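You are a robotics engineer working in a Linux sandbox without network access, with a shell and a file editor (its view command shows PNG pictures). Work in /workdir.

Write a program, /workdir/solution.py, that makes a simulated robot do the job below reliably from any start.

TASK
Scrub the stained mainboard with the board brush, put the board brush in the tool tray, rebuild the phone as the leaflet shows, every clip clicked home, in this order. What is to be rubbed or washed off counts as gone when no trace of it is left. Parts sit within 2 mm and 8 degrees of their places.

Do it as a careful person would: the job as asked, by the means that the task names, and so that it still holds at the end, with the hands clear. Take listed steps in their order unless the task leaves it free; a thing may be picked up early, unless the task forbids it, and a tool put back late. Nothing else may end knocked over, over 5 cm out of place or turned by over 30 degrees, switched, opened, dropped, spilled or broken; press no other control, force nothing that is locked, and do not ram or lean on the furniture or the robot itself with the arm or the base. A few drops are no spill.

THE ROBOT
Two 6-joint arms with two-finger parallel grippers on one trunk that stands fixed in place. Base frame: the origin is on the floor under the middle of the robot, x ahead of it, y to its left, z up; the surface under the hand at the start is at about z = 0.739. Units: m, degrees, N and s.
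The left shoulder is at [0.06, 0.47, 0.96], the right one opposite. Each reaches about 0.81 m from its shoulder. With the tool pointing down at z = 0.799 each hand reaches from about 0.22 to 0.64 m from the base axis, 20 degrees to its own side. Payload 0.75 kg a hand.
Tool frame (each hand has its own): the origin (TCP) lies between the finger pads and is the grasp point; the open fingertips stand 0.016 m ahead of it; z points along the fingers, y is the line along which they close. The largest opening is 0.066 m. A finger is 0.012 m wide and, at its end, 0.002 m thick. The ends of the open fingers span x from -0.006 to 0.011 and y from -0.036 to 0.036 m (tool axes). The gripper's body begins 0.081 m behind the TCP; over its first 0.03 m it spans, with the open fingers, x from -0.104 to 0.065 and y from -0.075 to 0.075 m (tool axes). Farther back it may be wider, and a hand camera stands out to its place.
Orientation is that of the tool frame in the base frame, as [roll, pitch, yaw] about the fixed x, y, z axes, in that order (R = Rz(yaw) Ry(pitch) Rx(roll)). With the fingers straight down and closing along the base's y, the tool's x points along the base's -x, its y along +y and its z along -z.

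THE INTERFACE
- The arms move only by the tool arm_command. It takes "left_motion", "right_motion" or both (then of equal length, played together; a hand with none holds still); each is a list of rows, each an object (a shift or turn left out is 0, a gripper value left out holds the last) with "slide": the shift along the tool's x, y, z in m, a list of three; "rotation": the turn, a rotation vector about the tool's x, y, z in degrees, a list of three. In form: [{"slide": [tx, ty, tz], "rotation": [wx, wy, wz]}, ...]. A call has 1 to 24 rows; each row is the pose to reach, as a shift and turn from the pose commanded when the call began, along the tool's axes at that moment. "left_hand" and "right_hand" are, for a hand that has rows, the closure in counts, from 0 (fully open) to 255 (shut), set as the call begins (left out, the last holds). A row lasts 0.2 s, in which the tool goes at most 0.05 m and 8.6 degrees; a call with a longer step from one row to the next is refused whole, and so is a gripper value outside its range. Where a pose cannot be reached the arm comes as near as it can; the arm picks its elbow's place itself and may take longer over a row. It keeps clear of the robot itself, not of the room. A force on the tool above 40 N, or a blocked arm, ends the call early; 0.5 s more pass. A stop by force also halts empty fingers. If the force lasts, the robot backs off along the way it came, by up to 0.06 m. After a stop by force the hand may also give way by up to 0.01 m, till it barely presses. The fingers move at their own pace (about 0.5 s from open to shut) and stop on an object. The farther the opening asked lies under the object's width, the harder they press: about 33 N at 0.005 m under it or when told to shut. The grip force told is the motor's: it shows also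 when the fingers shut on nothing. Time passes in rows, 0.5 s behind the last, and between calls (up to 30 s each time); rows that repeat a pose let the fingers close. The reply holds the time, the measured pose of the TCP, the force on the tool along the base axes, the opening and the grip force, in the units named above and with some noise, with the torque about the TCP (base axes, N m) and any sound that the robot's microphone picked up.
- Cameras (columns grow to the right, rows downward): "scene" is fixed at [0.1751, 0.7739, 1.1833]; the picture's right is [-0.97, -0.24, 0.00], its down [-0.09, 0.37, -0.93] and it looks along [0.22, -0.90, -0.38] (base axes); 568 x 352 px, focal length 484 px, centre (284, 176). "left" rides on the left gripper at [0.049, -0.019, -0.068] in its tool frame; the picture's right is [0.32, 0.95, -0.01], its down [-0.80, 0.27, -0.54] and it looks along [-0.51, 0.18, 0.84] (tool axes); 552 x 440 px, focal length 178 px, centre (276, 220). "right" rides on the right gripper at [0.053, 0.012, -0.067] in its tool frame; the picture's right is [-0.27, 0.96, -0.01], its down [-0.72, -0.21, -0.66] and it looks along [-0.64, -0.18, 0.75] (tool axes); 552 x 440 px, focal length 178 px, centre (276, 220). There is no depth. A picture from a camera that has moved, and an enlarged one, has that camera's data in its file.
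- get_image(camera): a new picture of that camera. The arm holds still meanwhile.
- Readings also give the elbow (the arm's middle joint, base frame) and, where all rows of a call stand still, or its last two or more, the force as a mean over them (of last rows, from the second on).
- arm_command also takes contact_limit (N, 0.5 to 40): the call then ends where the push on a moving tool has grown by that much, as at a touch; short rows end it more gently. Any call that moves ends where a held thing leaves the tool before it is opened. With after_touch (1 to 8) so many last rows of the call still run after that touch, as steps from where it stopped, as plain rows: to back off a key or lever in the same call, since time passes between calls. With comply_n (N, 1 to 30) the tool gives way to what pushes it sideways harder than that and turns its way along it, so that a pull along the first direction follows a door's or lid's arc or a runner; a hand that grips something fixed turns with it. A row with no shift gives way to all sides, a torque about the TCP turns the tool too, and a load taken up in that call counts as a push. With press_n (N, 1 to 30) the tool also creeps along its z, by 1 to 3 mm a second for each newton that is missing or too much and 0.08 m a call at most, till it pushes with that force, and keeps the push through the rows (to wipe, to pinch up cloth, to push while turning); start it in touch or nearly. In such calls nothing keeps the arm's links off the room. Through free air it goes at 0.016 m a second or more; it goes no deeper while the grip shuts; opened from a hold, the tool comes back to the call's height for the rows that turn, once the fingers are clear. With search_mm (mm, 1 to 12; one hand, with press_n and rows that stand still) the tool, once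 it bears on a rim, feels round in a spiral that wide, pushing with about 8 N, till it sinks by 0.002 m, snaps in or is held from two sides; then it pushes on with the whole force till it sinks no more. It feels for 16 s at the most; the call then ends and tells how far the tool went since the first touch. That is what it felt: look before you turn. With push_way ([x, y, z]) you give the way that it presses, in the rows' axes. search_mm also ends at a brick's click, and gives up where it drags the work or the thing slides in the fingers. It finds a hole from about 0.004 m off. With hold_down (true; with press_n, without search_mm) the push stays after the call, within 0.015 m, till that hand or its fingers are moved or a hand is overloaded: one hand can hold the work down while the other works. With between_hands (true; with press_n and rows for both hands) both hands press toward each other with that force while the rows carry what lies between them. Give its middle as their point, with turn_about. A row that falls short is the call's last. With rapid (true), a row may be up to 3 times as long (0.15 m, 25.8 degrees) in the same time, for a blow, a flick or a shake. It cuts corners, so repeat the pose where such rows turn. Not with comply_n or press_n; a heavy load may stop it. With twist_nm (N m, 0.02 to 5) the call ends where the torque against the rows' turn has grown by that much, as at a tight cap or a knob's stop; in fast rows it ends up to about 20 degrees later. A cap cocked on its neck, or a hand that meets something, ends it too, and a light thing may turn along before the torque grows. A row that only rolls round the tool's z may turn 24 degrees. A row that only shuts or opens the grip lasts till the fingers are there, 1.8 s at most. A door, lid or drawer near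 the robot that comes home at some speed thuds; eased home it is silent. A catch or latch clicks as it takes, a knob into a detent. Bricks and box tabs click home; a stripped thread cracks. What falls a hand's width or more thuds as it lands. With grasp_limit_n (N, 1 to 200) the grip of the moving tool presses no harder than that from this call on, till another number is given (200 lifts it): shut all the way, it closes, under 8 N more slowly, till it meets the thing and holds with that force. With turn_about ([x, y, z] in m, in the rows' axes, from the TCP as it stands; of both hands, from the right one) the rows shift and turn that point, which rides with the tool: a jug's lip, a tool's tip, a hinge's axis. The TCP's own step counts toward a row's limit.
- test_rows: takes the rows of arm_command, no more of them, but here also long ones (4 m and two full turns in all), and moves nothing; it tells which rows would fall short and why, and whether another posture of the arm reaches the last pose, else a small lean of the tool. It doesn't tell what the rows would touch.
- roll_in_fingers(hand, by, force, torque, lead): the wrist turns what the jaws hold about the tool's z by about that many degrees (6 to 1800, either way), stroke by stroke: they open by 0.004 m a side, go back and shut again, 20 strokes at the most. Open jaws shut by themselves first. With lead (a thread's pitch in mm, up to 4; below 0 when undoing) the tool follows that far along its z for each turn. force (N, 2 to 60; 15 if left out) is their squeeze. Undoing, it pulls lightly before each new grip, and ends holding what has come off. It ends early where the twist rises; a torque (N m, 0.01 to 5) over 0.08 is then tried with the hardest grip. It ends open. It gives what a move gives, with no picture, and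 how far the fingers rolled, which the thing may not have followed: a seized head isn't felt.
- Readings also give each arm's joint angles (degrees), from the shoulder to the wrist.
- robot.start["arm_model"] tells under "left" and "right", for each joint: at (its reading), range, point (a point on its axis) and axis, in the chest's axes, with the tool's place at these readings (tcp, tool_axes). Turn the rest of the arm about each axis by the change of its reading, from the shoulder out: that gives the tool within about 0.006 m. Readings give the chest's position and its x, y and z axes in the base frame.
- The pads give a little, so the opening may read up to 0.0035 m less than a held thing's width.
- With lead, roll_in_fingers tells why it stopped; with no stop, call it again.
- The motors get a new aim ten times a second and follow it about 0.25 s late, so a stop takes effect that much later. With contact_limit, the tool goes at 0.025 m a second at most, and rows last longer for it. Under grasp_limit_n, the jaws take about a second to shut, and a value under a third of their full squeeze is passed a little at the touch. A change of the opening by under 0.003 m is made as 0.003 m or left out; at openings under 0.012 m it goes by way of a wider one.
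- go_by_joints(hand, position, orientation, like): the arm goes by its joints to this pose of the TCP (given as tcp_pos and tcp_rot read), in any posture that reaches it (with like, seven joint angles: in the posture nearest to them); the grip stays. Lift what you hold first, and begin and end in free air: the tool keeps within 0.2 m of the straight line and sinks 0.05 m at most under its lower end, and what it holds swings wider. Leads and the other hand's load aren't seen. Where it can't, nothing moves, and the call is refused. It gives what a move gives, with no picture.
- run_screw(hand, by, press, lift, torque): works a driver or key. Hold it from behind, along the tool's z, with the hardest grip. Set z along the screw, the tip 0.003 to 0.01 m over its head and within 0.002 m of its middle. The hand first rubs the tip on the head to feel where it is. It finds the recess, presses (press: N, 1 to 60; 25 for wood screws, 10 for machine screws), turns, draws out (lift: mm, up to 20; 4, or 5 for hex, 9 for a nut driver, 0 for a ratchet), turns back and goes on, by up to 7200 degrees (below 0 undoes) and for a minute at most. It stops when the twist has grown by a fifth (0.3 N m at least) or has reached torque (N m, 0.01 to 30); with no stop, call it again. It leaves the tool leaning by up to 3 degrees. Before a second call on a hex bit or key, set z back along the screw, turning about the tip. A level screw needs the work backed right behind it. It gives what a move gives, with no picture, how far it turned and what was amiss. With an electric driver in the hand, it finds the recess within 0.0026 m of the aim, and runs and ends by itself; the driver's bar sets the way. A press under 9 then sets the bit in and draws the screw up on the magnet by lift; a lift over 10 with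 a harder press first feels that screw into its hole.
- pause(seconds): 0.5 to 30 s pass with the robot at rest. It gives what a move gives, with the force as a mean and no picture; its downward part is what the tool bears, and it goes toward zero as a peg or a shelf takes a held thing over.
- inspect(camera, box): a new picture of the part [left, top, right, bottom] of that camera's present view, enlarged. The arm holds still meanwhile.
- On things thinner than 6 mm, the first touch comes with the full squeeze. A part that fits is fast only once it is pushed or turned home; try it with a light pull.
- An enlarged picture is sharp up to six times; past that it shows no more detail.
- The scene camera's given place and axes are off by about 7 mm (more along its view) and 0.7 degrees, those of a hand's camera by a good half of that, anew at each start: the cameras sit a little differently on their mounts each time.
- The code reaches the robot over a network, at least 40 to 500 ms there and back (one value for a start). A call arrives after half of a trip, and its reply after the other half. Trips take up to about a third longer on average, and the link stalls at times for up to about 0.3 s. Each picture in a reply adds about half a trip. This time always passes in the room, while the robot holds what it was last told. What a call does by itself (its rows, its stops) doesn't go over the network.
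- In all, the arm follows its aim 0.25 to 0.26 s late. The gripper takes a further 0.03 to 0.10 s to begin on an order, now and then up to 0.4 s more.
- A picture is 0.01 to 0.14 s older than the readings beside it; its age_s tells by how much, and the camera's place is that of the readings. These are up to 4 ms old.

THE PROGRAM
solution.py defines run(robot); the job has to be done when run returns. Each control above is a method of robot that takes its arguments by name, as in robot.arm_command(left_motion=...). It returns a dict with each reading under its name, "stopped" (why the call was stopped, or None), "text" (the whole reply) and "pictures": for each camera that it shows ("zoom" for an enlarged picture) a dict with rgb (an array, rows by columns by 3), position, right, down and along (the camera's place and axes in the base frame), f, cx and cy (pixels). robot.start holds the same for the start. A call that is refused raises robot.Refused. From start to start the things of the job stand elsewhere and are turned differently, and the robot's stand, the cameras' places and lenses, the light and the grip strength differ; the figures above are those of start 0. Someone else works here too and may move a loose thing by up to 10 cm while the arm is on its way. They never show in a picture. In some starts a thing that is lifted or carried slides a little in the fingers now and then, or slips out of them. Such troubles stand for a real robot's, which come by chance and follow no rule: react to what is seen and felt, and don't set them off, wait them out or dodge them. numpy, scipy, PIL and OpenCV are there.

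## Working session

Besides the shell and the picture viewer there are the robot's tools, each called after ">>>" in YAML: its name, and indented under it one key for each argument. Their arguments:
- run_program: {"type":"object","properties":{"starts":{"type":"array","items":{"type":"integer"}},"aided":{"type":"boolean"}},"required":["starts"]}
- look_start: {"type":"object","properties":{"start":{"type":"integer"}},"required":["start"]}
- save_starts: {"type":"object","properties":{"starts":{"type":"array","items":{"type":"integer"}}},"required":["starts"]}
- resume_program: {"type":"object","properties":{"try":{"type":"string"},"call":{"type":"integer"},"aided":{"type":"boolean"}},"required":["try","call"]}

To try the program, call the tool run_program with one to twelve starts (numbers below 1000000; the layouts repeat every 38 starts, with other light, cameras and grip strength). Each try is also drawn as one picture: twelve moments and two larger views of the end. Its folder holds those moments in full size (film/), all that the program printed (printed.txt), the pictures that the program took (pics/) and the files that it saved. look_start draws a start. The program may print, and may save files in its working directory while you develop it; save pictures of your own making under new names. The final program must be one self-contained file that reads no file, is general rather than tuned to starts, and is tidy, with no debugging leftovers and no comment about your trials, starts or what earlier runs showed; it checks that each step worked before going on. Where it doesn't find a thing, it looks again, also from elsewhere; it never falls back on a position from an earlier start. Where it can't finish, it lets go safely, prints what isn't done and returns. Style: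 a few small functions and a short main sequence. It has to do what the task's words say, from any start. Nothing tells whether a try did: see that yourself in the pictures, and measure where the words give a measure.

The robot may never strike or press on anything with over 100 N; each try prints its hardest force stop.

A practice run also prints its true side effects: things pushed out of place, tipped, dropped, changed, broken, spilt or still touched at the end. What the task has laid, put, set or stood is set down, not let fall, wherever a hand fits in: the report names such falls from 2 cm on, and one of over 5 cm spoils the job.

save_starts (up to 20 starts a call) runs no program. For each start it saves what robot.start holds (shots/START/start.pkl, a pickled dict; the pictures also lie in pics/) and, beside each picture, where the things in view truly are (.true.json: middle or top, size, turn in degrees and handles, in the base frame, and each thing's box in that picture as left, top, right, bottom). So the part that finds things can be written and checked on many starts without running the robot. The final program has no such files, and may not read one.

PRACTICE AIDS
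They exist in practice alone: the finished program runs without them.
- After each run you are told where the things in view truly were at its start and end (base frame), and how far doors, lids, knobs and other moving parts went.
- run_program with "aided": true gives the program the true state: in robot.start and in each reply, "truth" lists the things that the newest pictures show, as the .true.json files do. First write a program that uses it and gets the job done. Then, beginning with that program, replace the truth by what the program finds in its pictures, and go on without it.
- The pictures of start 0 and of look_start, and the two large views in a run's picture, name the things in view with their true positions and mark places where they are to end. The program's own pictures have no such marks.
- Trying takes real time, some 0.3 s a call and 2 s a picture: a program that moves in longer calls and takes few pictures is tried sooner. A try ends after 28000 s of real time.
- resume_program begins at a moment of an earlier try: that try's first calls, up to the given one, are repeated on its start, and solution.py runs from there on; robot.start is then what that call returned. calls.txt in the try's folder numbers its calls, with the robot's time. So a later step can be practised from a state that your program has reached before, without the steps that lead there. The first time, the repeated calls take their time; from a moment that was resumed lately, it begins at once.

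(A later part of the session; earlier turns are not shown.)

```bash
cd /workdir && cat src/h_bench.py
```

```text
# --------------------------------------------------------------- the bench

ROUGHLY = 21     # how far off a scan may place a thing
Finding = namedtuple("Finding", "score pose roll sights")


class Scan:
    """A sharp picture of a square of the table from high above, kept to be searched."""

    def __init__(self, arm, aim, height=290, turn=0):
        aim, self.half = np.r_[aim[:2], arm.belief.table + POST], 0.43 * (height + 85)
        travel(arm, overlook(arm, aim, height, turn), opening=66)
        self.plane = pose(aim - self.half / 5 * unit(arm.tool[:3, 0] * [1, 1, 0]))
        arm.snap()
        for corner in box(self.half, self.half):
            arm.snap(apply(self.plane, [*corner, 0]), 1.3 * self.half)
        self.view, eye = arm.sight()[0].flattened(inv(arm.eye) @ self.plane, self.half + 35, 0.7)
        self.eye = arm.eye @ eye
        self.spots = self.survey(1.6).spots(8)
        DEBUG.scan(self, arm)

    def survey(self, cell):
        survey = Survey(self.view, inv(self.eye) @ self.plane, self.half + 30 * cell, cell)
        survey.background = TRAY_WHITE
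        return survey

    def find(self, thing):
        """Where a thing may lie, as (likeness, pose)."""
        shape, lies = thing.shape, thing.lies(1.6)
        if shape.radius < 12:
            found = [max((Survey(self.view, spot, 16, 0.7, shade).find(shape, yaws, 1, attitude)[0]
                          for attitude, yaws in lies[:2] for shade in (1, 0.6)[:1 + thing.loose]), key=first)
                     for spot in self.spots]
        else:
            found = self.survey(np.clip(shape.radius / 30, 1.2, 2)).find(shape, lies[0][1], 2)
        return [(likeness, self.eye @ T) for likeness, T in found]


class Watch:
    """A sight of the table all along the way of a carry, to tell by later where a thing has got to."""

    def __init__(self, item, carry):
        self.item, self.arm, self.origin = item, carry.arm, item.middle
        self.ends = np.array([item.middle, apply(carry.end, TIP)])
        self.ends[:, 2] = carry.arm.belief.table + POST
        self.before = self.look()

    def look(self):
        arm, middle, way = self.arm, self.ends.mean(0), self.ends[1] - self.ends[0]
        travel(arm, overlook(arm, middle, 260, wrap(heading(middle - SHOULDER[arm.side]) + 90 - heading(way), 180)), opening=66)
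        arm.snap()
        for point in np.linspace(*self.ends, 1 + round(norm(way) / 150)):
            arm.snap(point, 280)
        return arm.sight()

    def changes(self):
        """Points at which something has come or gone, the thing's old place last."""
        radius, after = self.item.shape.radius, self.look()
        DEBUG.watch(self, after)
        points = changes(self.before, after, pose(self.ends.mean(0)), np.ptp(self.ends, axis=0).max() / 2 + 160, radius)
        return sorted(points[:4], key=lambda point: norm((point - self.origin)[:2]) < 3 + radius / 2)


def within_reach(point):
    return point[0] > 210 and min(norm((point - shoulder)[:2]) for shoulder in SHOULDER.values()) < 770


def candidates(scans, thing, passed):
    """Points where the scans suggest a thing, the likeliest first, but none near the points passed."""
    points = []
    for likeness, T in sorted((found for scan in scans for found in scan.find(thing)), key=first, reverse=True):
        if within_reach(T[:3, 3]) and all(norm((T[:3, 3] - point)[:2]) > 12 for point in points + passed):
            points.append(apply(T, thing.shape.face * Z))
    return points


class Bench:
    """The two arms and what they know of the things before them."""

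    def __init__(self, robot):
        self.belief = Belief(739)
        self.arms, self.arm = [Arm(robot, self.belief, side) for side in ("left", "right")], None
        self.phone, self.parts = Thing("phone frame", Shape(JIG_TOP + FRAME)), phone_parts()
        self.brush = Item("board brush", 1, HANDLE_GRIPS, 8, 5)
        self.brush.roughness = np.array([1.5, 0.7, 1.5, 8, 1, 0.7])
        self.brush.sides = {roll: Shape(prisms) for roll, prisms in BRUSH_SIDES.items()}
        self.fitted, self.scans, self.emptied, self.room, self.watch = list(FRAME), [], [], None, None
        self.post_yaw = None    # how the square posts under the small parts are turned

    @property
    def clicks(self):
        return sum(arm.clicks for arm in self.arms)

    def use(self, arm):
        """Make this the working arm, and take the other one out of its way."""
        if arm is not self.arm:
            if self.arm:
                self.arm.go(aloft(self.arm, self.arm.tool), in_reach(self.arm, aloft(self.arm, self.arm.tool, 130), 60))
            self.arm = None
            for each in sorted(self.arms, key=lambda a: a is arm):
                each.swing(hand_pose([330, (0.6 if each is arm else 0.85) * SHOULDER[each.side][1], 930], 0))
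            self.arm = arm
        return arm

    def arm_for(self, point):
        spans = [norm((point - SHOULDER[arm.side])[:2]) for arm in self.arms]
        return self.use(self.arm if self.arm and spans[self.arms.index(self.arm)] < 640 else self.arms[np.argmin(spans)])

    def find_phone(self, arm):
        for aim in ((440, -50), (420, -250), (420, 150)):
            for likeness, T in Scan(arm, aim).find(self.phone):
                DEBUG.say("phone?", likeness, as_vector(T))
                self.belief.put(self.phone, raised(T, self.belief.table + JIG - T[2, 3]), [30, 30, 0, .02, .02, 5])
                travel(arm, overlook(arm, T[:3, 3], 160))
                if look(arm, self.phone, least=0.55, within=40, yaws=np.add.outer([0, 180], [-6, -3, 0, 3, 6]).ravel()):
                    return
        raise Trouble("the phone frame is not to be seen")

    def view_fingers(self, arm):
        """Learn where the camera sits from its view of the fingers."""
        good = 0
        for x, share in ((330, 0.32), (380, 0.6), (350, 0.1)):
            travel(arm, overlook(arm, np.r_[x, share * SHOULDER[arm.side][1], self.belief.table], 90))
            for opening in (33.13, 66, 8.02):
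                arm.grip(opening)
                arm.fingers.shape = Fingers(opening - 0.1)
                for side in (-1, 1) if opening > 30 else (0,):
                    arm.snap(apply(arm.tool, TIP + [0, side * opening / 2, -5]), 45)
                good += arm.see(arm.fingers, 0.65) > 0
            if good > 1:
                return
        raise Trouble(f"the {arm.side} camera does not make out the fingers")

    def calibrate(self, arm):
        """Learn the errors of an arm's joints from views of the phone."""
        self.view_fingers(arm)
        good = 0
        for distance, turn, lean in 2 * [(120, 0, 10), (85, 70, 0), (65, -60, 15), (55, 0, 35), (60, 0, -10)]:
            travel(arm, overlook(arm, self.phone.pose[:3, 3], distance if good else 120, turn, lean), opening=66)
            for x in (-45, 45):
                arm.snap(apply(self.phone.pose, x * X), 120)
            good += arm.see(self.phone, 0.55, within=40) > 0
            if good == 5:
                return
        raise Trouble(f"the {arm.side} camera does not make out the phone frame")

    def survey(self, turn=0):
        """Scans of the whole bench."""
        scans = []
        for arm in sorted(self.arms, key=lambda a: a is not self.arm):
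            inner, outer = self.phone.pose[1, 3] + ([130, 380] if arm.side == "left" else [-110, -290])
            for aim in ((290, inner), (460, inner), (630, inner), (610, outer), (440, outer), (270, outer)):
                scans.append(Scan(self.use(arm), aim, turn=turn))
        return scans

    def get_bearings(self):
        for arm in self.arms:
            self.belief.loosen(arm.slot, self.belief.ARM_DOUBT)
        self.find_phone(self.use(self.arms[1]))
        for arm in self.arms[::-1]:
            self.calibrate(self.use(arm))
            arm.fence = self.phone.pose[1, 3] - 420
            DEBUG.say("cal", self.belief.state[arm.slot], self.belief.table, as_vector(self.phone.pose))
        self.scans = self.survey()
        self.stops(self.brush)

    # finding things

    def surface(self, points):
        """How high over the table the jig, or what is in the phone, comes up under these points."""
        points, shape = apply(inv(self.phone.pose), points), self.phone.shape
        return (JIG + shape.tops[shape.label(points)].clip(0)) * (abs(points[..., :2]) < [97, 55]).all(-1)

    def unlikely(self, hull, doubt):
        """What speaks against a thing at these points: that it would stick in what is under it, or float over that."""
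        surface = self.surface(hull)
        gap = np.percentile(hull[:, 2] - self.belief.table - surface, 10)
        return 0.06 * max(0, -gap - doubt, gap - doubt - (2 if surface.all() else JIG))

    def landing(self, eye, point):
        """Where a small thing that an eye sees in line with a point lies: on the jig, or else down by the trays."""
        high, low = (eye + (point - eye) * (self.belief.table + height - eye[2]) / (point - eye)[2]
                     for height in (JIG + 7, TRAY + 2))
        return high if self.surface(high) else low

    def leads(self, item):
        """Where to look for an item: lists of points, the score that it takes there, and how far off they may be."""
        passed = []
        if item.pose is None:
            passed += candidates(self.scans, item, self.emptied)[:5]
            yield passed, 1.1, ROUGHLY
        else:
            last = np.r_[item.middle[:2], max(item.middle[2], self.belief.table + self.surface(item.middle) + 2)]
            yield [last], 1.1, 20
            if self.watch and self.watch.item is item:
                self.use(self.watch.arm)
                item.traces += [self.landing(self.arm.eye[:3, 3], point) for point in self.watch.changes()]
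                self.watch = None
            yield item.traces, 0.8, 5 + item.shape.radius / 3
            for turn in (0, 70):
                yield candidates([Scan(self.arm_for(last), last, 240, turn)], item, [])[:3], 1.1, ROUGHLY
            yield [last], 0.75, 20
        item.loose = True
        for turn in (25, -25):
            scans = self.survey(turn)
            best = candidates(scans, item, [])[:2]
            points = best + candidates(scans, item, passed + best)[:6]
            passed = passed + points
            yield points, 1.05, ROUGHLY

    def sights(self, item, point, height, turn=0):
        """Two sights of a point, from either side."""
        arm, sights = self.arm_for(point), []
        for side in (-17, 17):
            travel(arm, viewpoint(arm, overlook(arm, point, height, turn), point, side), opening=66)
            arm.snap(point, 2 * item.shape.radius + 65)
            if item.small and self.surface(point) and height < 100:
                look(arm, self.phone, within=4)
            sights.append(arm.sight())
        return sights

    def make_out(self, item, sights, point, within):
        """The best fit of an item near a point, on whichever side it may lie."""
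        doubt, findings = norm(sights[0][1][:3, 3] - point) / 45, []
        for roll in item.sides if item.loose else [0]:
            item.shape = item.sides[roll]
            findings.append(Finding(*recognise(item, sights, point, within, lambda hull: self.unlikely(hull, doubt)), roll, sights))
        return max(findings, key=first)

    def inspect(self, item, point, within):
        """Look closely for an item near a point: first from high up if that is a rough one, and all round if in doubt."""
        height = 45 + item.shape.radius
        if within == ROUGHLY:
            found = self.make_out(item, self.sights(item, point, 280), point, within)
            DEBUG.inspected(self, item, point, 280, found)
            if found.score < 0.8:
                return found._replace(score=0)
            point = apply(found.pose, item.shape.face * Z)
        found = self.make_out(item, self.sights(item, point, height), point, within)
        DEBUG.inspected(self, item, point, height, found)
        if item.shape.radius < SHORT and 0.6 < found.score < 1.3 + 0.15 * (tilt(found.pose) > 20):
            found = self.make_out(item, found.sights + self.sights(item, point, height, 100), point, within)
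            DEBUG.inspected(self, item, point, height, found)
            doubtful = item.small and within > 12 and found.score > (0.7 if tilt(found.pose) < 20 else 0.85)
            rivals = [part for part in self.parts if doubtful and part.small and part is not item]
            if any(self.make_out(rival, found.sights, found.pose[:3, 3], 3).score > found.score for rival in rivals):
                DEBUG.say("RIVAL")
                return found._replace(score=0)
        return found._replace(score=found.score - self.suspicion(item, found.pose))

    def suspicion(self, item, T):
        """What speaks against an item at a pose: fruitless grasps there, or other parts that it may be mistaken for."""
        letdowns = sum(norm(T[:2, 3] - place) < 5 for place in item.sightings)
        twin = any(norm((T - part.pose)[:3, 3]) < 4 for part in self.parts if part is not item and part.small and part.laid)
        decoy = tilt(T) > 150 and T[2, 3] - item.shape.face > self.belief.table + POST - 4     # an underside is plain
        return 0.1 * min(letdowns, 2) + 0.5 * (twin and item.small) + 0.35 * decoy

    def search(self, item):
        """The first convincing finding of an item, or else the best of all."""
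        findings = []
        for points, least, within in self.leads(item):
            findings.append(Finding(0, None, 0, []))
            for point in points:
                if findings[-1].score < least + 0.2 and within_reach(point):
                    findings[-1] = max(findings[-1], self.inspect(item, point, within), key=first)
            if findings[-1].score > least:
                return findings[-1]
        return max(findings, key=first)

    def locate(self, item):
        """Find an item and measure how it lies."""
        score, T, item.roll, sights = self.search(item)
        if score < 0.7:
            raise Lost(f"the {item.name} is nowhere to be seen")
        item.shape = item.sides[item.roll]
        slope = min(np.ptp(apply(T, item.shape.corners())[:, 2]) - 1, T[2, 3] - self.belief.table)
        flat = tilt(T) < 20 and slope < item.shape.radius / 20
        self.belief.put(item, level(T) if flat else T, [1.5, 1.5, 1.5, *[0.2 if flat else 3] * 2, 2])
        item.clutter = Clutter(item, sights)
        self.emptied.append(item.middle)

    def find_tool_tray(self):
        """The pose of the floor of the long green tray, and its length and width."""
        for shift in ((-170, -170), (-170, -270), (-170, -50), (-70, -170), (-170, 150), (0, -300)):
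            aim = np.maximum(self.phone.pose[:3, 3] + [*shift, 0], [280, -np.inf, 0])
            scan = Scan(self.arm_for(aim), aim, 330, heading(aim - SHOULDER[self.arm.side]))
            red, green, blue = cv2.split(np.log(scan.survey(1).image))
            for least in (0.04, 0.09, 0.14, 0.2):
                mask = cv2.morphologyEx(np.uint8(green > np.maximum(red, blue) + least), cv2.MORPH_OPEN, np.ones((3, 3)))
                for contour in cv2.findContours(mask, cv2.RETR_EXTERNAL, cv2.CHAIN_APPROX_SIMPLE)[0]:
                    centre, size, yaw = cv2.minAreaRect(contour)
                    if 195 < max(size) < 280 and 50 < min(size) < 85 and cv2.contourArea(contour) > 0.9 * np.prod(size):
                        centre = apply(scan.plane, [*np.subtract(centre, len(mask) / 2), TRAY - POST])
                        DEBUG.say("tray", centre, np.round(size), round(yaw), least)
                        return pose(centre, (yaw + 90 * (size[1] > size[0])) * Z), np.array([max(size), min(size)])
        raise Lost("the tool tray is nowhere to be seen")

    def stops(self, item):
        """Level poses of an item on bare table, which is told by the colour around the jig."""
        if not self.arm.load:
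            aim = self.phone.pose[:3, 3] * [0.75, 0.4, 0]
            scan = Scan(self.arm, aim, 330, heading(aim - SHOULDER[self.arm.side]))
            survey = scan.survey(3)
            hue = np.log(cv2.GaussianBlur(survey.image, (0, 0), 0.7)) @ [[1, 0, 0], [-1, 1, 0.25], [0, -1, 0]]
            self.grid = np.diag([1 / 3, 1 / 3, 1, 1]) @ pose(np.full(3, 1.5 * len(hue))) @ inv(scan.plane)
            rim = self.cells(apply(self.phone.pose, np.c_[disc(2) * [135, 95], np.zeros(32)]), hue)
            bare = norm(hue - np.median(hue[rim][survey.shown[rim]], 0), axis=2) < 0.13
            bare = np.uint8(bare & survey.shown & ((features(survey.image)[..., 2:] ** 2).sum(2) < 0.3))
            if item.pose is not None and apply(item.pose, item.shape.corners())[:, 2].max() < self.belief.table + 3:
                own = apply(item.pose, item.shape.corners() + 11 * np.sign(item.shape.corners()))
                cv2.fillPoly(bare, [np.int32(apply(self.grid, own)[:, :2])], 1)
            self.room = 3 * np.subtract(*(cv2.distanceTransform(mask, cv2.DIST_L2, 3) for mask in (bare, 1 - bare)))
            DEBUG.room(survey.image, self.room)
        random, corners = np.random.default_rng(len(self.emptied)), item.shape.corners()
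        spots = random.uniform([230, -260, self.belief.table], [self.phone.pose[0, 3] + 30, 260, self.belief.table], (4000, 3))
        spots = spots[np.argsort(-self.room[self.cells(spots, self.room)].clip(0, 30), kind="stable")[:400]]
        places = np.array([pose(spot, yaw * Z) for spot in spots for yaw in np.arange(random.uniform(0, 15), 360 / item.fold, 15)])
        outline = np.concatenate([np.linspace(corners, np.roll(corners, k, 0), 10) for k in (1, 2)]).reshape(-1, 3)
        room = self.room[self.cells(spread(places, outline), self.room)].min(1)
        return random.permutation(places[room >= min(14, np.sort(room)[-60 - 60 * item.stops_made:][0])])[:240]

    def cells(self, points, image):
        cells = apply(self.grid, points).astype(int).clip(0, len(image) - 1)
        return cells[..., 1], cells[..., 0]
```

```bash
cd /workdir && cat src/i_job.py; cat src/x10.py 2>/dev/null || cat x10.py; cat mk.sh rs.sh
```

```text
# ----------------------------------------------------------------- the job

TRIES = 20
MISHAPS = Trouble, ValueError, IndexError, cv2.error     # the last three come of pictures that show too little


def take(bench, item, goals):
    """Get an item that has been located into a hand that can bring it to one of the goals. Gives that carry."""
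    for _ in range(10):
        item.sightings.append(item.pose[:2, 3])
        carry, direct = plan_leg(bench, item, goals)
        if carry.arm is None:
            raise Trouble(f"no arm can carry the {item.name} to its place")
        DEBUG.say("plan", item.name, carry.arm.side, "direct" if direct else "STOP", np.round(hand_angles(carry.start)),
                  np.round(hand_angles(carry.end)), carry.width, "cost %.1f" % carry.cost)
        bench.use(carry.arm)
        bench.watch = Watch(item, carry)
        if pick(item, carry, bench.phone) and direct:
            check_load(carry.arm)
            return carry
        if direct:
            raise Trouble(f"the {item.name} sits askew in the fingers")
        set_down(carry.arm, carry.end, bench.belief.table)
        bench.locate(item)
    raise Trouble(f"the {item.name} does not come to lie the right way")


def recover(bench):
    """After a step that failed: get the working hand empty and into free air."""
    arm = bench.arm
    if arm is None:
        return
    item = arm.load
    if item and arm.opening > 2 and "left the tool" not in str(arm.reply["stopped"]):
        item.laid = False
        arm.rise(8)
        arm.swing(in_reach(arm, aloft(arm, arm.tool), 30))
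        ends = bench.stops(item) @ inv(level(item.place)) @ arm.tool
        cost = effort(bench, ends)[bench.arms.index(arm)]
        for k in np.argsort(cost)[:np.isfinite(cost).sum()]:
            if route(arm, arm.tool, aloft(arm, ends[k])):
                return set_down(arm, ends[k], bench.belief.table)
    if item:
        arm.load = None
        bench.belief.put(item, raised(item.place, bench.belief.table + TRAY - item.foot), np.full(6, 10))
    arm.grip(min(66, arm.opening + 6))
    arm.rise(max(10, bench.belief.table + 60 - arm.tip[2]), pace=8)
    arm.swing(in_reach(arm, raised(arm.tool, 10), 30))


def persist(bench, step, *arguments):
    """Try a step till it works."""
    for attempt in range(TRIES):
        try:
            if attempt:
                recover(bench)
            return step(bench, *arguments)
        except MISHAPS as trouble:
            DEBUG.trouble(trouble)
            if attempt == TRIES - 1:
                raise


def take_brush(bench, brush, spot):
    """Get the brush into a hand that can bring its bristles to the pose spot. One that lies on its back is tipped over."""
    bench.locate(brush)
    roll = brush.roll
    brush.grips, brush.waist = [SCRUBBING_GRIPS[roll]], 8 if roll else 11
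    if roll in BRISTLES:
        carry = take(bench, brush, [spot @ inv(BRISTLES[roll])])
        if brush.roll == roll:
            return carry
    else:
        carry = take(bench, brush, raised(bench.stops(brush), 10) @ spin(48 * X))
        set_down(carry.arm, carry.end, bench.belief.table)
    raise Trouble(f"the {brush.name} has rolled over")


def stains(arm, board, T):
    """Look at the board past the brush from two sides. Gives the points of it that are browner than its own colours."""
    points, grid = [], np.dstack(np.meshgrid(*2 * [np.arange(-33, 33, 0.5)]))
    labels = np.array([board.shape.label(grid + shift) for shift in disc(2)[::4]])
    arm.belief.loosen(board.slot, [1, 1, 0, 0, 0, 1])
    for side in (-30, 30):
        travel(arm, viewpoint(arm, T, apply(board.pose, BOARD_MIDDLE), side))
        if not look(arm, board, within=8, hiding=[arm.load]):
            continue
        image, shown = top_view(arm.view, board.seen @ pose(2.5 * Z), 33, 0.5)
        bare, metal = (shown & np.isin(labels, kinds).all(0) for kinds in ([1], [2, 3]))
        if bare.sum() > 3000 and metal.any():
            redness = image[bare, 0] / image[bare, 2]
            teal = np.median(image[bare][redness < np.percentile(redness, 33)], 0)
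            brown = bare * (image @ unit(np.cross(teal, np.median(image[metal], 0)))) / norm(teal)
            points.append(grid[percentile_filter(brown, 35, 7) > 0.02])
    DEBUG.say("stains", [len(p) for p in points])
    if not points:
        raise Trouble(f"the {board.name} is not where it was")
    return np.concatenate(points)


def scrub(bench, board):
    """Brush the board till no stain shows and then once more, and lay the brush back."""
    bench.locate(board)
    if bench.post_yaw is None:
        bench.post_yaw = heading(board.pose[:, 0])
    middle = apply(board.pose, BOARD_MIDDLE)
    yaw = heading(min((middle - shoulder for shoulder in SHOULDER.values()), key=norm))
    carry = take_brush(bench, bench.brush, pose(middle, yaw * Z))
    for _ in range(6):
        left = stains(carry.arm, board, carry.end)
        spot = np.r_[np.mean([*left, BOARD_MIDDLE[:2]], 0), BOARD_MIDDLE[2]]
        rub(carry.arm, pose(apply(board.pose, spot), yaw * Z))
        if not len(left):
            return set_down(carry.arm, carry.start, bench.belief.table)
    raise Trouble(f"the stain does not come off the {board.name}")


def stow(bench, brush):
    """Put the brush in the tool tray."""
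    brush.grips, brush.waist = HANDLE_GRIPS, 8
    tray, _ = bench.find_tool_tray()
    bench.locate(brush)
    carry = take(bench, brush, [tray @ pose(y * Y, yaw * Z) for y in (-5, 0, 5) for yaw in (0, 180)])
    set_down(carry.arm, carry.end, tray[2, 3])
    tray, size = bench.find_tool_tray()
    bench.locate(brush)
    corners = apply(inv(tray) @ brush.pose, brush.shape.corners())
    if (abs(corners[:, :2]) > size / 2).any() or corners[:, 2].mean() > 10:
        raise Trouble(f"the {brush.name} does not lie in the tool tray")


def lay_finger_on(bench, part):
    """Touch a part in the phone. Gives how much higher it feels than it will be when it is home."""
    arm, T, opening = plan_touch(bench, part)
    aim = tied(T, bench.phone)
    examine(bench.use(arm), bench.phone, T, [part], spare=2)
    height = touch(arm, aim(), opening)
    DEBUG.say("touch", arm.side, arm.tip - apply(aim(), TIP), "height %.2f" % height)
    return height


def settle(bench, part):
    """Slide a part that lies about its seat into it and press it, till it looks right and has clicked or lies low."""
    radius, pressed, slips = part.shape.radius, False, 0
    for attempt in range(9):
        clicked = part.clip and bench.clicks > part.clicks_before
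        if clicked and not part.thin:
            return
        error = misfit(bench.arm, bench.phone, part)
        if error is None or slips == 2:
            part.laid = clicked
            raise Trouble(f"the {part.name} is not at its seat")
        askew = max(norm(error[:2]) / 1.15, norm(error[3:5]) / (2 + 60 / radius), abs(error[5]) / 4)
        if clicked and askew < 1.5 + 0.1 * attempt:
            return
        if askew > 3 + radius / 8:
            break
        height = lay_finger_on(bench, part)
        arm, home = bench.arm, not part.clip and max(askew, height / (0.45 + radius / 100)) < 1 + attempt / 12
        if height < -1.5:
            home, slips = False, slips + 1
        elif not home and (askew > 1 or pressed and (norm(error[:2]) > 0.5 or not part.clip)):
            way = part.pose[:3, :2] @ (np.radians([error[4], -error[3]]) * radius / 2 - error[:2])
            arm.drag(unit(way * [1, 1, 0]) * (norm(error[:2]) + (0 if part.thin and part.clip else 0.7)), -error[5])
            pressed = False
        elif not home:
            press(arm, 30 if part.clip else 20 if part.small else 10)
            pressed = True
        arm.rise(12, pace=5)
        if home:
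            return
    part.stuck = not (part.clip and bench.clicks > part.clicks_before)
    raise Trouble(f"the {part.name} does not go home")


def install(bench, part):
    """Put a part in the phone. One that lies about its seat already is only taken out if it is stuck there."""
    phone = bench.phone
    phone.shape = Shape(JIG_TOP * part.broad + bench.fitted)
    if part.clicks_before is None:
        part.clicks_before = bench.clicks
    if not part.laid:
        bench.locate(part)
    if part.stuck or not part.laid:
        part.stuck = False
        carry = take(bench, part, [phone.pose @ T for T in part.ways_in])
        lay_in(carry.arm, phone, part.ways_in[carry.goal])
    settle(bench, part)
    part.loose = False
    bench.fitted += moved(part.shape.prisms, part.nearest_seat(inv(phone.pose) @ part.pose))


def steps(bench):
    """The job, as what each step is called, its function and what that is about."""
    board = next(part for part in bench.parts if "mainboard" in part.name)
    return ([("looking over the bench", Bench.get_bearings), (f"scrubbing the {board.name}", scrub, board),
             (f"putting away the {bench.brush.name}", stow, bench.brush)]
            + [(f"fitting the {part.name}", install, part) for part in bench.parts])


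def run(robot):
    bench = Bench(robot)
    to_do = steps(bench)
    try:
        while to_do:
            persist(bench, *to_do[0][1:])
            to_do.pop(0)
        print("The job is done.")
    except (Lost, *MISHAPS) as mishap:
        print(f"Giving up, as {mishap}. Not done: {', '.join(step[0] for step in to_do)}.")
    with suppress(*MISHAPS):
        persist(bench, recover)
        bench.use(None)

import traceback,glob
def resumed(robot):
    """the checkpoint whose arms stand like the robot's now"""
    for f in sorted(glob.glob('/workdir/runs/%s/ck*.pkl'%RES)):
        if f.endswith('ck%d.pkl'%CALL): return DEBUG.restore(robot,f)
def refresh(b):
    b.belief.lasting=[0,*b.arms[0].slot,*b.arms[1].slot]
    new=phone_parts()
    for p,n in zip(b.parts,new):
        for k,v in n.__dict__.items():
            if k not in ('pose','hand','slot','clutter','misses'): setattr(p,k,v)
def main(robot):
    if robot.start['time_s']>1: b,k0=resumed(robot);refresh(b)
    else: b,k0=Bench(robot),0;b.get_bearings()
    steps=[(scrub,b.parts[5]),(stow,b.brush)]+[(install,p) for p in b.parts]
    for k,(f,p) in list(enumerate(steps))[k0:]:
        DEBUG.checkpoint((b,k),'%d %s cpu %d'%(k,p.name,time.process_time()))
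        if k>LAST: return
        try: persist(b,f,p)
        except (Lost,*MISHAPS) as e: say("FAILED",p.name,e);recover(b)
    b.use(None);DEBUG.checkpoint((b,99),'end')
    for p in b.parts: say('END',p.name,*DEBUG.rel(p.name),'want',p.seats[0][:3,3])
def run(robot):
    try: main(DEBUG.wrap(robot))
    except Exception: say(traceback.format_exc()[-900:])
#!/bin/bash
# usage: mk.sh experiment.py
cd /workdir; cat src/a_math.py src/b_shapes.py src/c_vision.py src/d_parts.py src/e_arm.py src/f_plan.py src/g_hand.py src/h_bench.py src/i_job.py src/z_debug.py "$@" > solution.py; python3 -c "import solution"
#!/bin/bash
# rs.sh TRY CALL LAST [extra.py]: build solution.py that resumes from that checkpoint
echo "RES,CALL,LAST='$1',$2,${3:-99}" > /tmp/res.py; /workdir/mk.sh x_common.py /tmp/res.py x10.py $4 $5
```

```bash
cd /workdir && cat src/c_vision.py
```

```text
# ------------------------------------------------------------------ seeing

SHORT = 25      # the radius up to which a thing can come to rest on its edge


def camera_pose(picture):
    T = pose(np.array(picture["position"]) * 1000)
    T[:3, :3] = Rotation.from_matrix(np.stack([picture[axis] for axis in ("right", "down", "along")], 1)).as_matrix()
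    return T


class View:
    """Pictures that one camera took without moving. Points are in the camera's axes."""

    def __init__(self):
        self.pictures, self.screens = [], []

    def add(self, picture):
        image = cv2.GaussianBlur(np.float32(picture["rgb"]), (0, 0), 0.7) + 12
        self.pictures.append((picture["f"], np.array([picture["cx"], picture["cy"]]) - 0.5, image))
        self.pictures.sort(key=lambda p: -p[0])

    def screen_off(self, bodies, keep=False):
        """Leave out what lies behind these convex bodies."""
        self.screens = self.screens if keep else []
        for corners in bodies:
            corners = np.c_[corners[:, :2], corners[:, 2].clip(3)]
            hull = corners[cv2.convexHull(np.float32(corners[:, :2] / corners[:, 2:]), returnPoints=False)[:, 0]]
            self.screens.append(unit(np.cross(np.roll(hull, -1, 0), hull)))

    def flattened(self, plane, half, cell):
        """A view with just a square of a plane in it, as an eye far over it would see that; and this eye's pose."""
        image, shown = top_view(self, plane, half, cell)
        view, far = View(), 1e4
        view.pictures = [(far / cell, np.full(2, (len(image) - 1) / 2), np.where(shown[..., None], image, np.nan)[::-1].copy())]
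        return view, plane @ pose(far * Z, 180 * X)

    def clear(self, points, margin=0.5):
        free = points[:, 2] > 10
        for normals in self.screens:
            free &= (points @ normals.T).max(1) > margin
        return free

    def sample(self, points):
        """The colours at rows of points, each row from the sharpest picture that holds it, and its focal length."""
        rays = points[..., :2] / np.maximum(points[..., 2:], 1)
        colours, focal = np.full(points.shape, 12, np.float32), np.zeros(len(points))
        for f, centre, image in self.pictures:
            pixels = np.float32(rays * f + centre)
            inside = (focal == 0) & ((pixels > 1) & (pixels < np.array(image.shape[1::-1]) - 2)).all((1, 2))
            if inside.any():
                colours[inside], focal[inside] = cv2.remap(image, pixels[inside], None, cv2.INTER_LINEAR), f
        return colours, focal


class Edges:
    """How well the pictures show each edge point of a shape, at steps across the edge."""

    def __init__(self, view, edges, T, reach, step):
        points, ways, change = (part[view.clear(apply(T, edges[0]))] for part in edges)
        seen, along = apply(T, points), ways @ T[:3, :3].T
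        across = unit(np.cross(seen, along))
        self.step, self.offsets = step, step * np.arange(-round(reach / step), round(reach / step) + 1)
        line = seen[:, None] + across[:, None] * self.offsets[:, None]
        colours, focal = view.sample(np.concatenate([line + s * along[:, None] for s in (-.3, 0, .3)], 1))
        ok = focal > 0
        colours = colours[ok].reshape(-1, 3, len(self.offsets), 3).mean(1)
        slope = 3 * gaussian_filter1d(colours, 1.2, axis=1, order=1, mode="nearest")
        self.pixel = seen[ok, 2] / focal[ok]
        contrast = slope / colours * np.maximum(1, self.pixel / step)[:, None, None]
        expected = np.nan_to_num(change[ok])[:, None]
        fitting = np.where(norm(expected, axis=2) > 0.5, (1.5 * (unit(contrast) * unit(expected)).sum(2) + .3).clip(0, 1), 1)
        power = (contrast ** 2).sum(2)
        self.score, self.strength = fitting * power / (power + 0.2 ** 2), fitting * norm(slope, axis=2)
        self.weight = np.where(norm(change[ok], axis=1) < 0.3, 0.3, 1)
        self.points, across = points[ok], across[ok] @ T[:3, :3]
        self.slopes = np.c_[across, np.radians(np.cross(self.points, across))]

    def nearest(self, spread):
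        """The offset of the likeliest edge at each point, and its score."""
        m, rows = self.strength, np.arange(len(self.strength))
        peak = np.pad((m[:, 1:-1] > m[:, :-2]) & (m[:, 1:-1] >= m[:, 2:]), ((0, 0), (1, 1)))
        merit = peak * self.score * np.sqrt(m) * np.exp(-0.5 * (self.offsets / spread) ** 2)
        k = merit.argmax(1).clip(1, len(self.offsets) - 2)
        a, b, c = m[rows, k - 1], m[rows, k], m[rows, k + 1]
        return (self.offsets[k] + self.step * (0.5 * (a - c) / (a - 2 * b + c - 1e-9)).clip(-1, 1),
                (peak * self.score)[rows, k])

    def best_move(self, covariance):
        """A random search, within the prior, for the small motion that puts most points on edges."""
        random, root = np.random.default_rng(0), np.linalg.cholesky(covariance)
        some = np.arange(0, len(self.score), len(self.score) // 300 + 1)
        slopes = self.slopes[some] @ root / self.step
        typical = np.sqrt((slopes ** 2).sum(1).mean())
        best = np.zeros((1, 6))
        for spread in (1.3, 0.6, 0.3, 0.15):
            score = gaussian_filter1d(self.score[some], max(0.5, typical * spread / 5), axis=1) * self.weight[some, None]
            tries = np.r_[best, best[np.arange(1200) % len(best)] + spread * random.normal(size=(1200, 6))]
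            k = (tries @ slopes.T + len(self.offsets) / 2).astype(int).clip(0, len(self.offsets) - 1)
            merit = score[np.arange(len(some)), k].mean(1) - 0.002 * (tries ** 2).sum(1)
            best = tries[np.argsort(-merit)[:12]]
        return root @ best[0]


def refine(view, shape, T, prior, move, search, due):
    """Improve the motion from T to a shape in a view, first searching within a covariance.

    Gives the share of the edges found, of no fewer than are due, the motion, its information matrix
    and a narrower covariance to search.
    """
    start = T @ nudge(move)
    visible = shape.edges(inv(start)[:3, 3])
    edges = Edges(view, visible, start, 1, 1)
    if len(edges.pixel) < 12:
        return 0.0, move, np.zeros((6, 6)), None
    fine = max(0.12, np.percentile(edges.pixel, 25))
    spread = edges.slopes.T @ edges.slopes / len(edges.slopes)
    doubt = np.sqrt(np.trace(spread @ search))
    edges = Edges(view, visible, start, 3.5 * doubt + 3 * fine, max(fine, doubt / 12))
    if len(edges.pixel):
        move = as_vector(nudge(move) @ nudge(edges.best_move(search)))
    for reach in (max(6 * fine, doubt / 2), 5 * fine, 4 * fine, 3.5 * fine):
        edges = Edges(view, visible, T @ nudge(move), reach + fine, max(0.7 * fine, reach / 10))
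        offset, score = edges.nearest(reach / 1.5)
        noise = np.hypot(0.07, 0.3 * edges.pixel) * np.sqrt(5 / shape.step)
        step = np.zeros(6)
        for _ in range(4):
            found = score / (1 + ((offset - edges.slopes @ step) / (reach / 2)) ** 2) ** 2
            weighted = edges.slopes.T * (found * edges.weight / noise ** 2)
            step = np.linalg.solve(weighted @ edges.slopes + prior, weighted @ offset - prior @ move)
        move = as_vector(nudge(move) @ nudge(step))
    narrower = inv(prior + spread / (doubt / 4.5) ** 2) if doubt > 0.6 else None
    return found @ edges.weight / max(edges.weight.sum(), due, 10), move, weighted @ edges.slopes, narrower


def fit(view, shape, T, covariance, hint=None):
    """Match a shape near the pose T, or near a hinted pose that tells its bearing and turn."""
    prior, search, best = inv(covariance), covariance, (-1, np.zeros(6))
    if hint is not None:
        ray, told = unit(inv(T)[:3, :3] @ hint[:3, 3]), np.diag([0, 0, 0, 0, 0, 0.1])
        told[:3, :3] = (np.eye(3) - np.outer(ray, ray)) / shape.step ** 2
        search = inv(prior + told)
        best = -1, search @ told @ as_vector(inv(T) @ hint)
    due = 0.9 * Edges(view, shape.edges(inv(T)[:3, 3]), T, 1, 1).weight.sum() if shape.radius < SHORT else 0
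    while search is not None:
        *result, search = refine(view, shape, T, prior, best[1], search, due)
        best = max(best, result, key=first)
    quality, move, information = best
    surprise = np.sqrt(move @ prior @ move)
    return quality * np.interp(surprise, [3 if due else 6, 7.5], [1, 0]), move, information


def top_view(view, plane, half, cell):
    """A square of a plane as seen from straight above, and where the pictures show it."""
    steps = np.arange(-round(half / cell), round(half / cell)) * cell
    steps = (steps[:, None] + cell * np.array([.25, .75])).ravel()
    points = np.float32(plane[:3, 3] + steps[:, None] * plane[:3, 0] + steps[:, None, None] * plane[:3, 1])
    rays = points[..., :2] / np.maximum(points[..., 2:], 1)
    image, shown = np.ones(points.shape, np.float32), np.zeros(points.shape[:2], bool)
    for f, centre, picture in view.pictures[::-1]:
        pixels = np.float32(rays * f + centre)
        layer = cv2.remap(picture, pixels, None, cv2.INTER_LINEAR, borderValue=np.nan)
        inside = np.isfinite(layer[..., 0])
        if (inside & shown).any():
            layer *= image[inside & shown].mean(0) / layer[inside & shown].mean(0)
        image[inside], shown = layer[inside], shown | inside
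    shown &= view.clear(points.reshape(-1, 3), 2).reshape(shown.shape)
    image, shown = (cv2.resize(np.float32(a), None, fx=.5, fy=.5, interpolation=cv2.INTER_AREA) for a in (image, shown))
    return image, cv2.erode(shown, np.ones((5, 5))) > 0.9


def features(image):
    """Per pixel: the direction of the edge there, and its signed steps in brightness and in two colour differences."""
    mix = np.float32([[.58, 1.4, -.8], [.58, 0, 1.6], [.58, -1.4, -.8]])
    tone = np.log(cv2.GaussianBlur(image, (0, 0), 0.6)) @ mix
    gx, gy = cv2.Sobel(tone, -1, 1, 0) / 4, cv2.Sobel(tone, -1, 0, 1) / 4
    scale = 1 / np.sqrt((gx ** 2 + gy ** 2).sum(2, keepdims=True) + 0.3 ** 2)
    gx, gy = gx * scale, gy * scale
    return np.dstack([(gx ** 2 - gy ** 2).sum(2), 2 * (gx * gy).sum(2), gx, gy])


class Survey:
    """Searches a square of a plane for shapes that lie flat in it."""

    def __init__(self, view, plane, half, cell, shade=None):
        self.plane, self.cell = plane, cell
        self.image, self.shown = top_view(view, plane, half, cell)
        self.size = cv2.getOptimalDFTSize(len(self.image))
        ground = np.median(np.r_[self.image[self.shown], [[100] * 3]], 0)
        self.background = shade * ground if shade else min(TRAY_WHITE, 1.3 * ground.mean())
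        seen = features(self.image) * self.shown[..., None]
        self.spectra = [self.spectrum(a) for a in (seen, (seen ** 2).sum(2), np.float32(self.shown))]

    @classmethod
    def near(cls, view, plane, shape, within, shade=None):
        """A survey just large enough to find a shape within so many mm of the plane's origin."""
        return cls(view, plane, shape.radius + 5 * shape.step + within, shape.step, shade)

    def spectrum(self, a):
        return fft.rfft2(a, (self.size, self.size), axes=(0, 1))

    def find(self, shape, yaws, count=1, attitude=np.eye(4)):
        """The best places of a shape, as (likeness, pose before the camera)."""
        drawing = shape.drawing(self.cell, self.background, attitude)
        n, best, turn = len(drawing), -1, 0
        span = len(self.image) - n + 1
        for yaw in yaws:
            turned = cv2.warpAffine(drawing, cv2.getRotationMatrix2D(((n - 1) / 2,) * 2, -float(yaw), 1), (n, n),
                                    borderMode=cv2.BORDER_REPLICATE)
            model, area = features(turned[..., :3]), cv2.dilate(turned[..., 3], np.ones((7, 7)))
            power = (model ** 2).sum(2)
            products = [a * self.spectrum(b).conj() for a, b in zip(self.spectra, (model, area, power))]
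            common, seen, shown = (fft.irfft2(p, (self.size, self.size))[:span, :span]
                                   for p in (products[0].sum(2), *products[1:]))
            likeness = 2 * common / (seen + np.maximum(shown, 0.7 * power.sum()))
            best, turn = np.maximum(best, likeness), np.where(likeness > best, yaw, turn)
        places = []
        for _ in range(count):
            row, column = np.unravel_index(best.argmax(), best.shape)
            x, y = (np.array([column, row]) + (1 - span) / 2) * self.cell
            T = pose([x, y, 0], turn[row, column] * Z) @ attitude
            places.append((best[row, column], self.plane @ T @ pose(-shape.face * Z)))
            best = np.where(np.hypot(*(np.indices(best.shape).T - [row, column]).T) < n / 4, -1, best)
        return places

    def spots(self, count):
        """Places, as poses before the camera, where something small stands out from even ground."""
        def around(image, ring):
            return np.array([np.roll(image, np.round(shift / self.cell).astype(int), (0, 1)) for shift in ring])
        tone = np.log(self.image)
        ring = around(tone, disc(24)[::2])
        ground = np.median(ring, 0)
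        inner, outer = (norm(a - ground, axis=3).clip(0, 0.6) for a in (around(tone, [*disc(3)[2::8], *disc(7)[::4]]), ring))
        rough, line = np.sort(outer, 0)[:12].mean(0), np.minimum(outer[:8], outer[8:]).max(0)
        merit = np.float32((inner.mean(0) - 2 * rough - line / 2) * around(self.shown, disc(20)[::4]).all(0))
        peaks = np.argwhere((merit == cv2.dilate(merit, np.ones((9, 9)))) & (merit > 0.08))
        peaks = peaks[np.argsort(-merit[tuple(peaks.T)])[:count]]
        return [self.plane @ pose([x, y, 0]) for y, x in (peaks + (1 - len(merit)) / 2) * self.cell]


def facing(point, eye):
    """The plane through a point that lies square to an eye's view of it."""
    ray = unit(eye[:3, 3] - point)
    return pose(point, np.degrees(np.arccos(ray[2])) * unit(np.cross(Z, ray)))


def guesses(thing, view, eye, point, within):
    """For each way that a thing may lie or lean: how like it something near the point looks, and its pose in the room."""
    shape, lies = thing.shape, thing.lies()
    slopes = [650 / shape.radius * axis for axis in (X, -X, Y, -Y) if thing.loose and SHORT < shape.radius < 60]
    flat, square_on, *sloping = (Survey.near(view, inv(eye) @ plane, shape, within)
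                                 for plane in [pose(point), facing(point, eye)] + [pose(point, slope) for slope in slopes])
    found = [(flat if tilt(attitude) % 180 == 0 else square_on).find(shape, yaws, 1, attitude)[0] for attitude, yaws in lies]
    return [(likeness, eye @ T) for likeness, T in found + [survey.find(shape, lies[0][1])[0] for survey in sloping]]


def resemblance(shape, sights, T):
    """How like a shape at the pose T some sights look. A bare underside may outshine the ground."""
    likeness = []
    for view, eye in sights:
        plane = facing(apply(T, shape.face * Z), eye)
        surveys = [Survey.near(view, inv(eye) @ plane, shape, 1.5, shade) for shade in (None, 0.6)[:1 + (tilt(T) > 120)]]
        likeness.append(max(survey.find(shape, [0], 1, spin(as_vector(inv(plane) @ T)[3:]))[0][0] for survey in surveys))
    return np.mean(likeness)


def size_noise(T, share):
    """The covariance of a pose before the camera that comes of misjudging a thing's size by this share."""
    ray = np.r_[share * inv(T)[:3, 3], 0, 0, 0]
    return np.outer(ray, ray)


def triangulate(shape, sights, T, depth, doubt):
    """Fit a shape near the pose T in several sights. Gives the share of its edges found, and its pose."""
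    ray = np.r_[depth * unit((inv(T) @ sights[0][1])[:3, 3]), 0, 0, 0]
    P, qualities = np.diag(doubt) ** 2, []
    for view, eye in 2 * sights:
        P = P + (0.4 if len(sights) < 4 else 0.7) ** 2 * np.eye(6) + np.outer(ray, ray) * (len(qualities) < 2)
        S = P + size_noise(inv(eye) @ T, 0.016) + 0.3 ** 2 * np.eye(6)
        quality, move, information = fit(view, shape, inv(eye) @ T, S)
        T, P = T @ nudge(P @ np.linalg.solve(S, move)), P - P @ information @ inv(np.eye(6) + S @ information) @ P
        qualities.append(quality)
    return np.prod(qualities[len(sights):]) ** (1 / len(sights)), T


def off_colour(shape, sights, T):
    """How far the colours that some sights show on a shape at the pose T are from its own."""
    points, misses = np.concatenate(np.linspace(shape.hull, shape.hull.mean(0), 5)[1:]), [[0]]
    for view, eye in sights:
        seen = apply(inv(eye) @ T, points)
        labels, sides, _ = shape.cast((inv(T) @ eye)[:3, 3], points)
        colours, focal = view.sample(seen[:, None])
        own = shape.colours[labels]
        miss, vivid = np.log(colours[:, 0]) - own, np.ptp(own, axis=1)
        light, hue = abs(miss.mean(1) + 0.3 * sides) - 0.7 - vivid / 2, np.ptp(miss, axis=1) - 0.3 - vivid / 2
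        misses.append(np.nan_to_num(np.maximum(light, hue).clip(0, 0.5))[(labels > 0) & (focal > 0) & view.clear(seen)])
    return np.median(np.concatenate(misses))


def recognise(thing, sights, point, within, unlikely):
    """A score for the pose near the point that explains pairs of sights best, and that pose.

    A sight is a view and its eye; the function unlikely tells what else speaks against a pose.
    """
    def judge(likeness, order, T, depth):
        quality, T = triangulate(shape, order, T, depth, np.r_[.7, .7, .7, [10, 10, 6] / (1 + thing.roughness[3:])])
        DEBUG.guess(thing, likeness, quality, T)
        if shape.radius < SHORT:
            edge_on = np.mean([max(0, 1 - 2 * abs(unit((inv(T) @ eye)[:3, 3])[2])) for _, eye in sights])
            likeness = (0.7 * resemblance(shape, sights, T) + 0.3 * quality - thing.small * off_colour(shape, sights, T)
                        - 0.5 * thing.thin * edge_on + 0.1 * (tilt(T) < 20))
        return likeness + quality - unlikely(apply(T, shape.hull)), T

    def evidence(result):
        score, T = result
        shown, usual = (len(shape.edges(eye)[0]) for eye in ((inv(T) @ sights[0][1])[:3, 3], np.array([20, 30, 150])))
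        return score - 0.3 * max(0, 1 - shown / usual)

    shape, found = thing.shape, []
    for k in range(0, len(sights), 2):
        eyes = np.array([eye[:3, 3] for _, eye in sights[k:k + 2]])
        for pair in zip(*(guesses(thing, *sight, point, within) for sight in sights[k:k + 2])):
            rays = [apply(T, shape.face * Z) for _, T in pair] - eyes
            stretch, gap = np.linalg.lstsq(rays.T * [1, -1], eyes[1] - eyes[0], rcond=None)[:2]
            cross = gap.sum() < 2.5 ** 2 and abs(stretch - 1).max() < 0.25
            found += [(likeness, [sights[i ^ (k + n)] for i in range(len(sights))], pose(cross * (stretch[n] - 1) * rays[n]) @ T,
                       3.5 if cross else 8) for n, (likeness, T) in enumerate(pair)]
    found.sort(key=lambda guess: (round(tilt(guess[2])) % 180 > 0, -guess[0]))
    best = max((judge(*guess) for guess in found[:1 + 4 * len(sights)]), key=evidence)
    turns = [yaw * Z for yaw in range(0, 90, 15) if thing.fold == 4]
    turns += [12 * way * axis for axis in (X, Y) for way in (-1, 1) if shape.radius < SHORT and 15 < tilt(best[1]) < 165]
    for turn in turns:
        best = max(best, judge(0, sights, best[1] @ spin(turn), 2), key=first)
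    return best


def changes(before, after, plane, half, radius):
    """Points of a square of a plane at which two sights of it differ by something of this radius, the plainest first."""
    (then, shown_then), (now, shown) = (top_view(view, inv(eye) @ plane, half, 1) for view, eye in (before, after))
    then, now, near = np.log(then), np.log(now), np.ones((3, 3))
    now -= np.median((now - then)[shown & shown_then], 0)
    change = np.max([np.maximum(a - cv2.dilate(b, near), cv2.erode(b, near) - a) for a, b in ((now, then), (then, now))], (0, 3))
    merit = cv2.GaussianBlur((change.clip(0.08, 0.4) - 0.08) * (shown & shown_then), (0, 0), radius / 2.5)
    peaks = np.argwhere((merit == cv2.dilate(merit, np.ones(2 * [int(2 * radius)]))) & (merit > 0.01))
    DEBUG.changes(then, now, change, merit, peaks)
    return [apply(plane, [x, y, 0]) for y, x in peaks[np.argsort(-merit[tuple(peaks.T)])] + (1 - len(merit)) / 2]


class Clutter:
    """Where two sights show edges around a thing, which the fingers had better keep away from."""
    CELL = 0.8

    def __init__(self, thing, sights):
        plane, maps = pose([*thing.middle[:2], thing.foot + 6]), []
        for view, eye in sights:
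            view.screen_off([apply(inv(eye) @ thing.pose, thing.shape.hull)], keep=True)
            image, shown = top_view(view, inv(eye) @ plane, thing.shape.radius + 28, self.CELL)
            maps.append((features(image)[..., 2:] ** 2).sum(2) ** 2 * shown)
        self.frame, self.map = inv(plane) @ thing.pose, cv2.GaussianBlur(np.mean(maps, 0), (0, 0), 2)

    def __call__(self, points):
        cells = (apply(self.frame, points) / self.CELL + len(self.map) / 2).astype(int).clip(0, len(self.map) - 1)
        return self.map[cells[:, 1], cells[:, 0]].mean()


class Thing:
    """Something whose pose is tracked: in the room, or in the tool's axes while a hand holds it.

    fold tells in how many turns about its z it looks the same, roughness how far off its shape can make it seem,
    loose whether it may lie on another face, and seen where it last was before a camera.
    """
    roughness, loose, seen = np.zeros(6), False, None

    def __init__(self, name, shape, fold=1):
        self.name, self.shape, self.fold, self.pose, self.hand, self.slot = name, shape, fold, None, None, None

    @property
    def place(self):
        return self.hand.tool @ self.pose if self.hand else self.pose

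    @property
    def middle(self):
        return apply(self.place, self.shape.face * Z)

    @property
    def foot(self):
        return apply(self.place, self.shape.hull)[:, 2].min()

    def lies(self, coarse=1):
        """Attitudes and turns to search it in: upright; if it is loose, upside down; if also short, all between."""
        step, size = coarse * np.clip(130 / self.shape.radius, 3, 15), self.shape.radius if self.loose else np.inf
        return ([(spin(lean * X), np.arange(0, 360 / self.fold, step)) for lean in (0, 180)[:1 + (size < 50)]]
                + [(spin(lean * X) @ spin(side * Z), np.arange(0, 360, step)) for lean in (28, 55, 90, 125, 152)
                   for side in np.arange(0, 360 / self.fold, 45 if self.fold == 4 else 90) if size < SHORT])


class Belief:
    """A Kalman filter over the arms' errors, the height of the table and the poses of things."""
    # per arm: six joint offsets, three bends under weight, a shift of the shoulder and the camera's seat
    ARM_DOUBT = np.array([.7, 1.5, 2, 2.5, 2.5, 2, .7, 1.2, .4, 2, 2, 2, 2.7, 2.7, 5.5, .35, .35, .35])
    ARM_DRIFT = np.array([0, 0, 0, .04, .04, .04, 0, 0, 0, .25, .25, .25, 0, 0, 0, 0, 0, 0])
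    READING = np.diag([.1, .1, .1, .04, .04, .04]) ** 2

    def __init__(self, table):
        self.state, self.covariance, self.things = np.array([table], float), np.array([[12.0 ** 2]]), []
        self.lasting = [0]      # what only views of the phone and of the fingers may change

    @property
    def table(self):
        return self.state[0]

    def reserve(self, count):
        self.state, self.covariance = np.pad(self.state, (0, count)), np.pad(self.covariance, (0, count))
        return np.arange(len(self.state))[-count:]

    def loosen(self, slot, doubt):
        """Add doubt to some of the state: to each of its entries, or along the columns of a matrix."""
        root = np.diag(doubt) if np.ndim(doubt) == 1 else doubt
        self.covariance[np.ix_(slot, slot)] += root @ root.T

    def put(self, thing, T, doubt, hand=None):
        """Start a thing afresh. In the room, the doubt of its height counts from the table."""
        if thing.slot is None:
            thing.slot = self.reserve(6)
            self.things.append(thing)
        thing.pose, thing.hand, P = T, hand, self.covariance
        P[thing.slot], P[:, thing.slot] = 0, 0
        if hand is None:
            P[thing.slot[:3]] = np.outer(T[2, :3], P[0])
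            P[:, thing.slot[:3]] = np.outer(P[:, 0], T[2, :3])
        self.loosen(thing.slot, doubt)

    def expect(self, arm, thing):
        """The thing's pose before the arm's camera, how that depends on the state, and its covariance."""
        T = inv(arm.mount if thing.hand is arm else arm.eye) @ thing.pose
        H = np.zeros((6, len(self.state)))
        H[:, thing.slot], H[:, arm.slot[12:]] = np.eye(6), -adjoint(inv(T))
        noise = 1e-2 * self.READING
        if thing.hand is not arm:
            from_tool = adjoint(inv(arm.mount @ T))
            H[:, arm.slot[:12]] = -from_tool @ arm.sensitivity()
            noise = from_tool @ self.READING @ from_tool.T
        noise = noise + np.diag(thing.roughness) ** 2 + size_noise(T, 0.001 + 0.28 / thing.shape.radius)
        return T, H, H @ self.covariance @ H.T + noise

    def observe(self, arm, view, thing, least=0.35, hints=(None,)):
        """Match a thing in a view and learn from it if it is there. Gives the share of its edges found, or 0."""
        T, H, S = self.expect(arm, thing)
        quality, move, information = max((fit(view, thing.shape, T, S, hint) for hint in hints), key=first)
        DEBUG.fit(arm, view, thing, T, S, move, quality, np.sqrt(move @ inv(S) @ move))
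        if quality < least:
            return 0
        thing.seen = T @ nudge(move)
        self.update(H, S, move, information, self.lasting if isinstance(thing, Item) else [])
        return quality

    def feel(self, arm, thing, higher):
        """Learn from a touch of the fingertips that a thing lies so much higher than it was thought to."""
        H, height = np.zeros((1, len(self.state))), thing.pose[2, 3] + higher
        H[0, thing.slot[:3]], H[0, arm.slot[:12]] = thing.pose[2, :3], -arm.tool[2, :3] @ arm.sensitivity()[:3]
        self.update(H, H @ self.covariance @ H.T + 0.1 ** 2, [higher], np.array([[1e4]]), self.lasting)
        thing.pose[2, 3] = height

    def update(self, H, S, move, information, frozen):
        PH = self.covariance @ H.T
        change, gain = PH @ np.linalg.solve(S, move), PH @ information @ inv(np.eye(len(S)) + S @ information) @ PH.T
        change[frozen] = gain[np.ix_(frozen, frozen)] = 0
        self.covariance -= gain
        self.covariance = (self.covariance + self.covariance.T) / 2 + np.diag(0.02 * change) ** 2
        self.state += change
        for thing in self.things:
            thing.pose = thing.pose @ nudge(change[thing.slot])
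```

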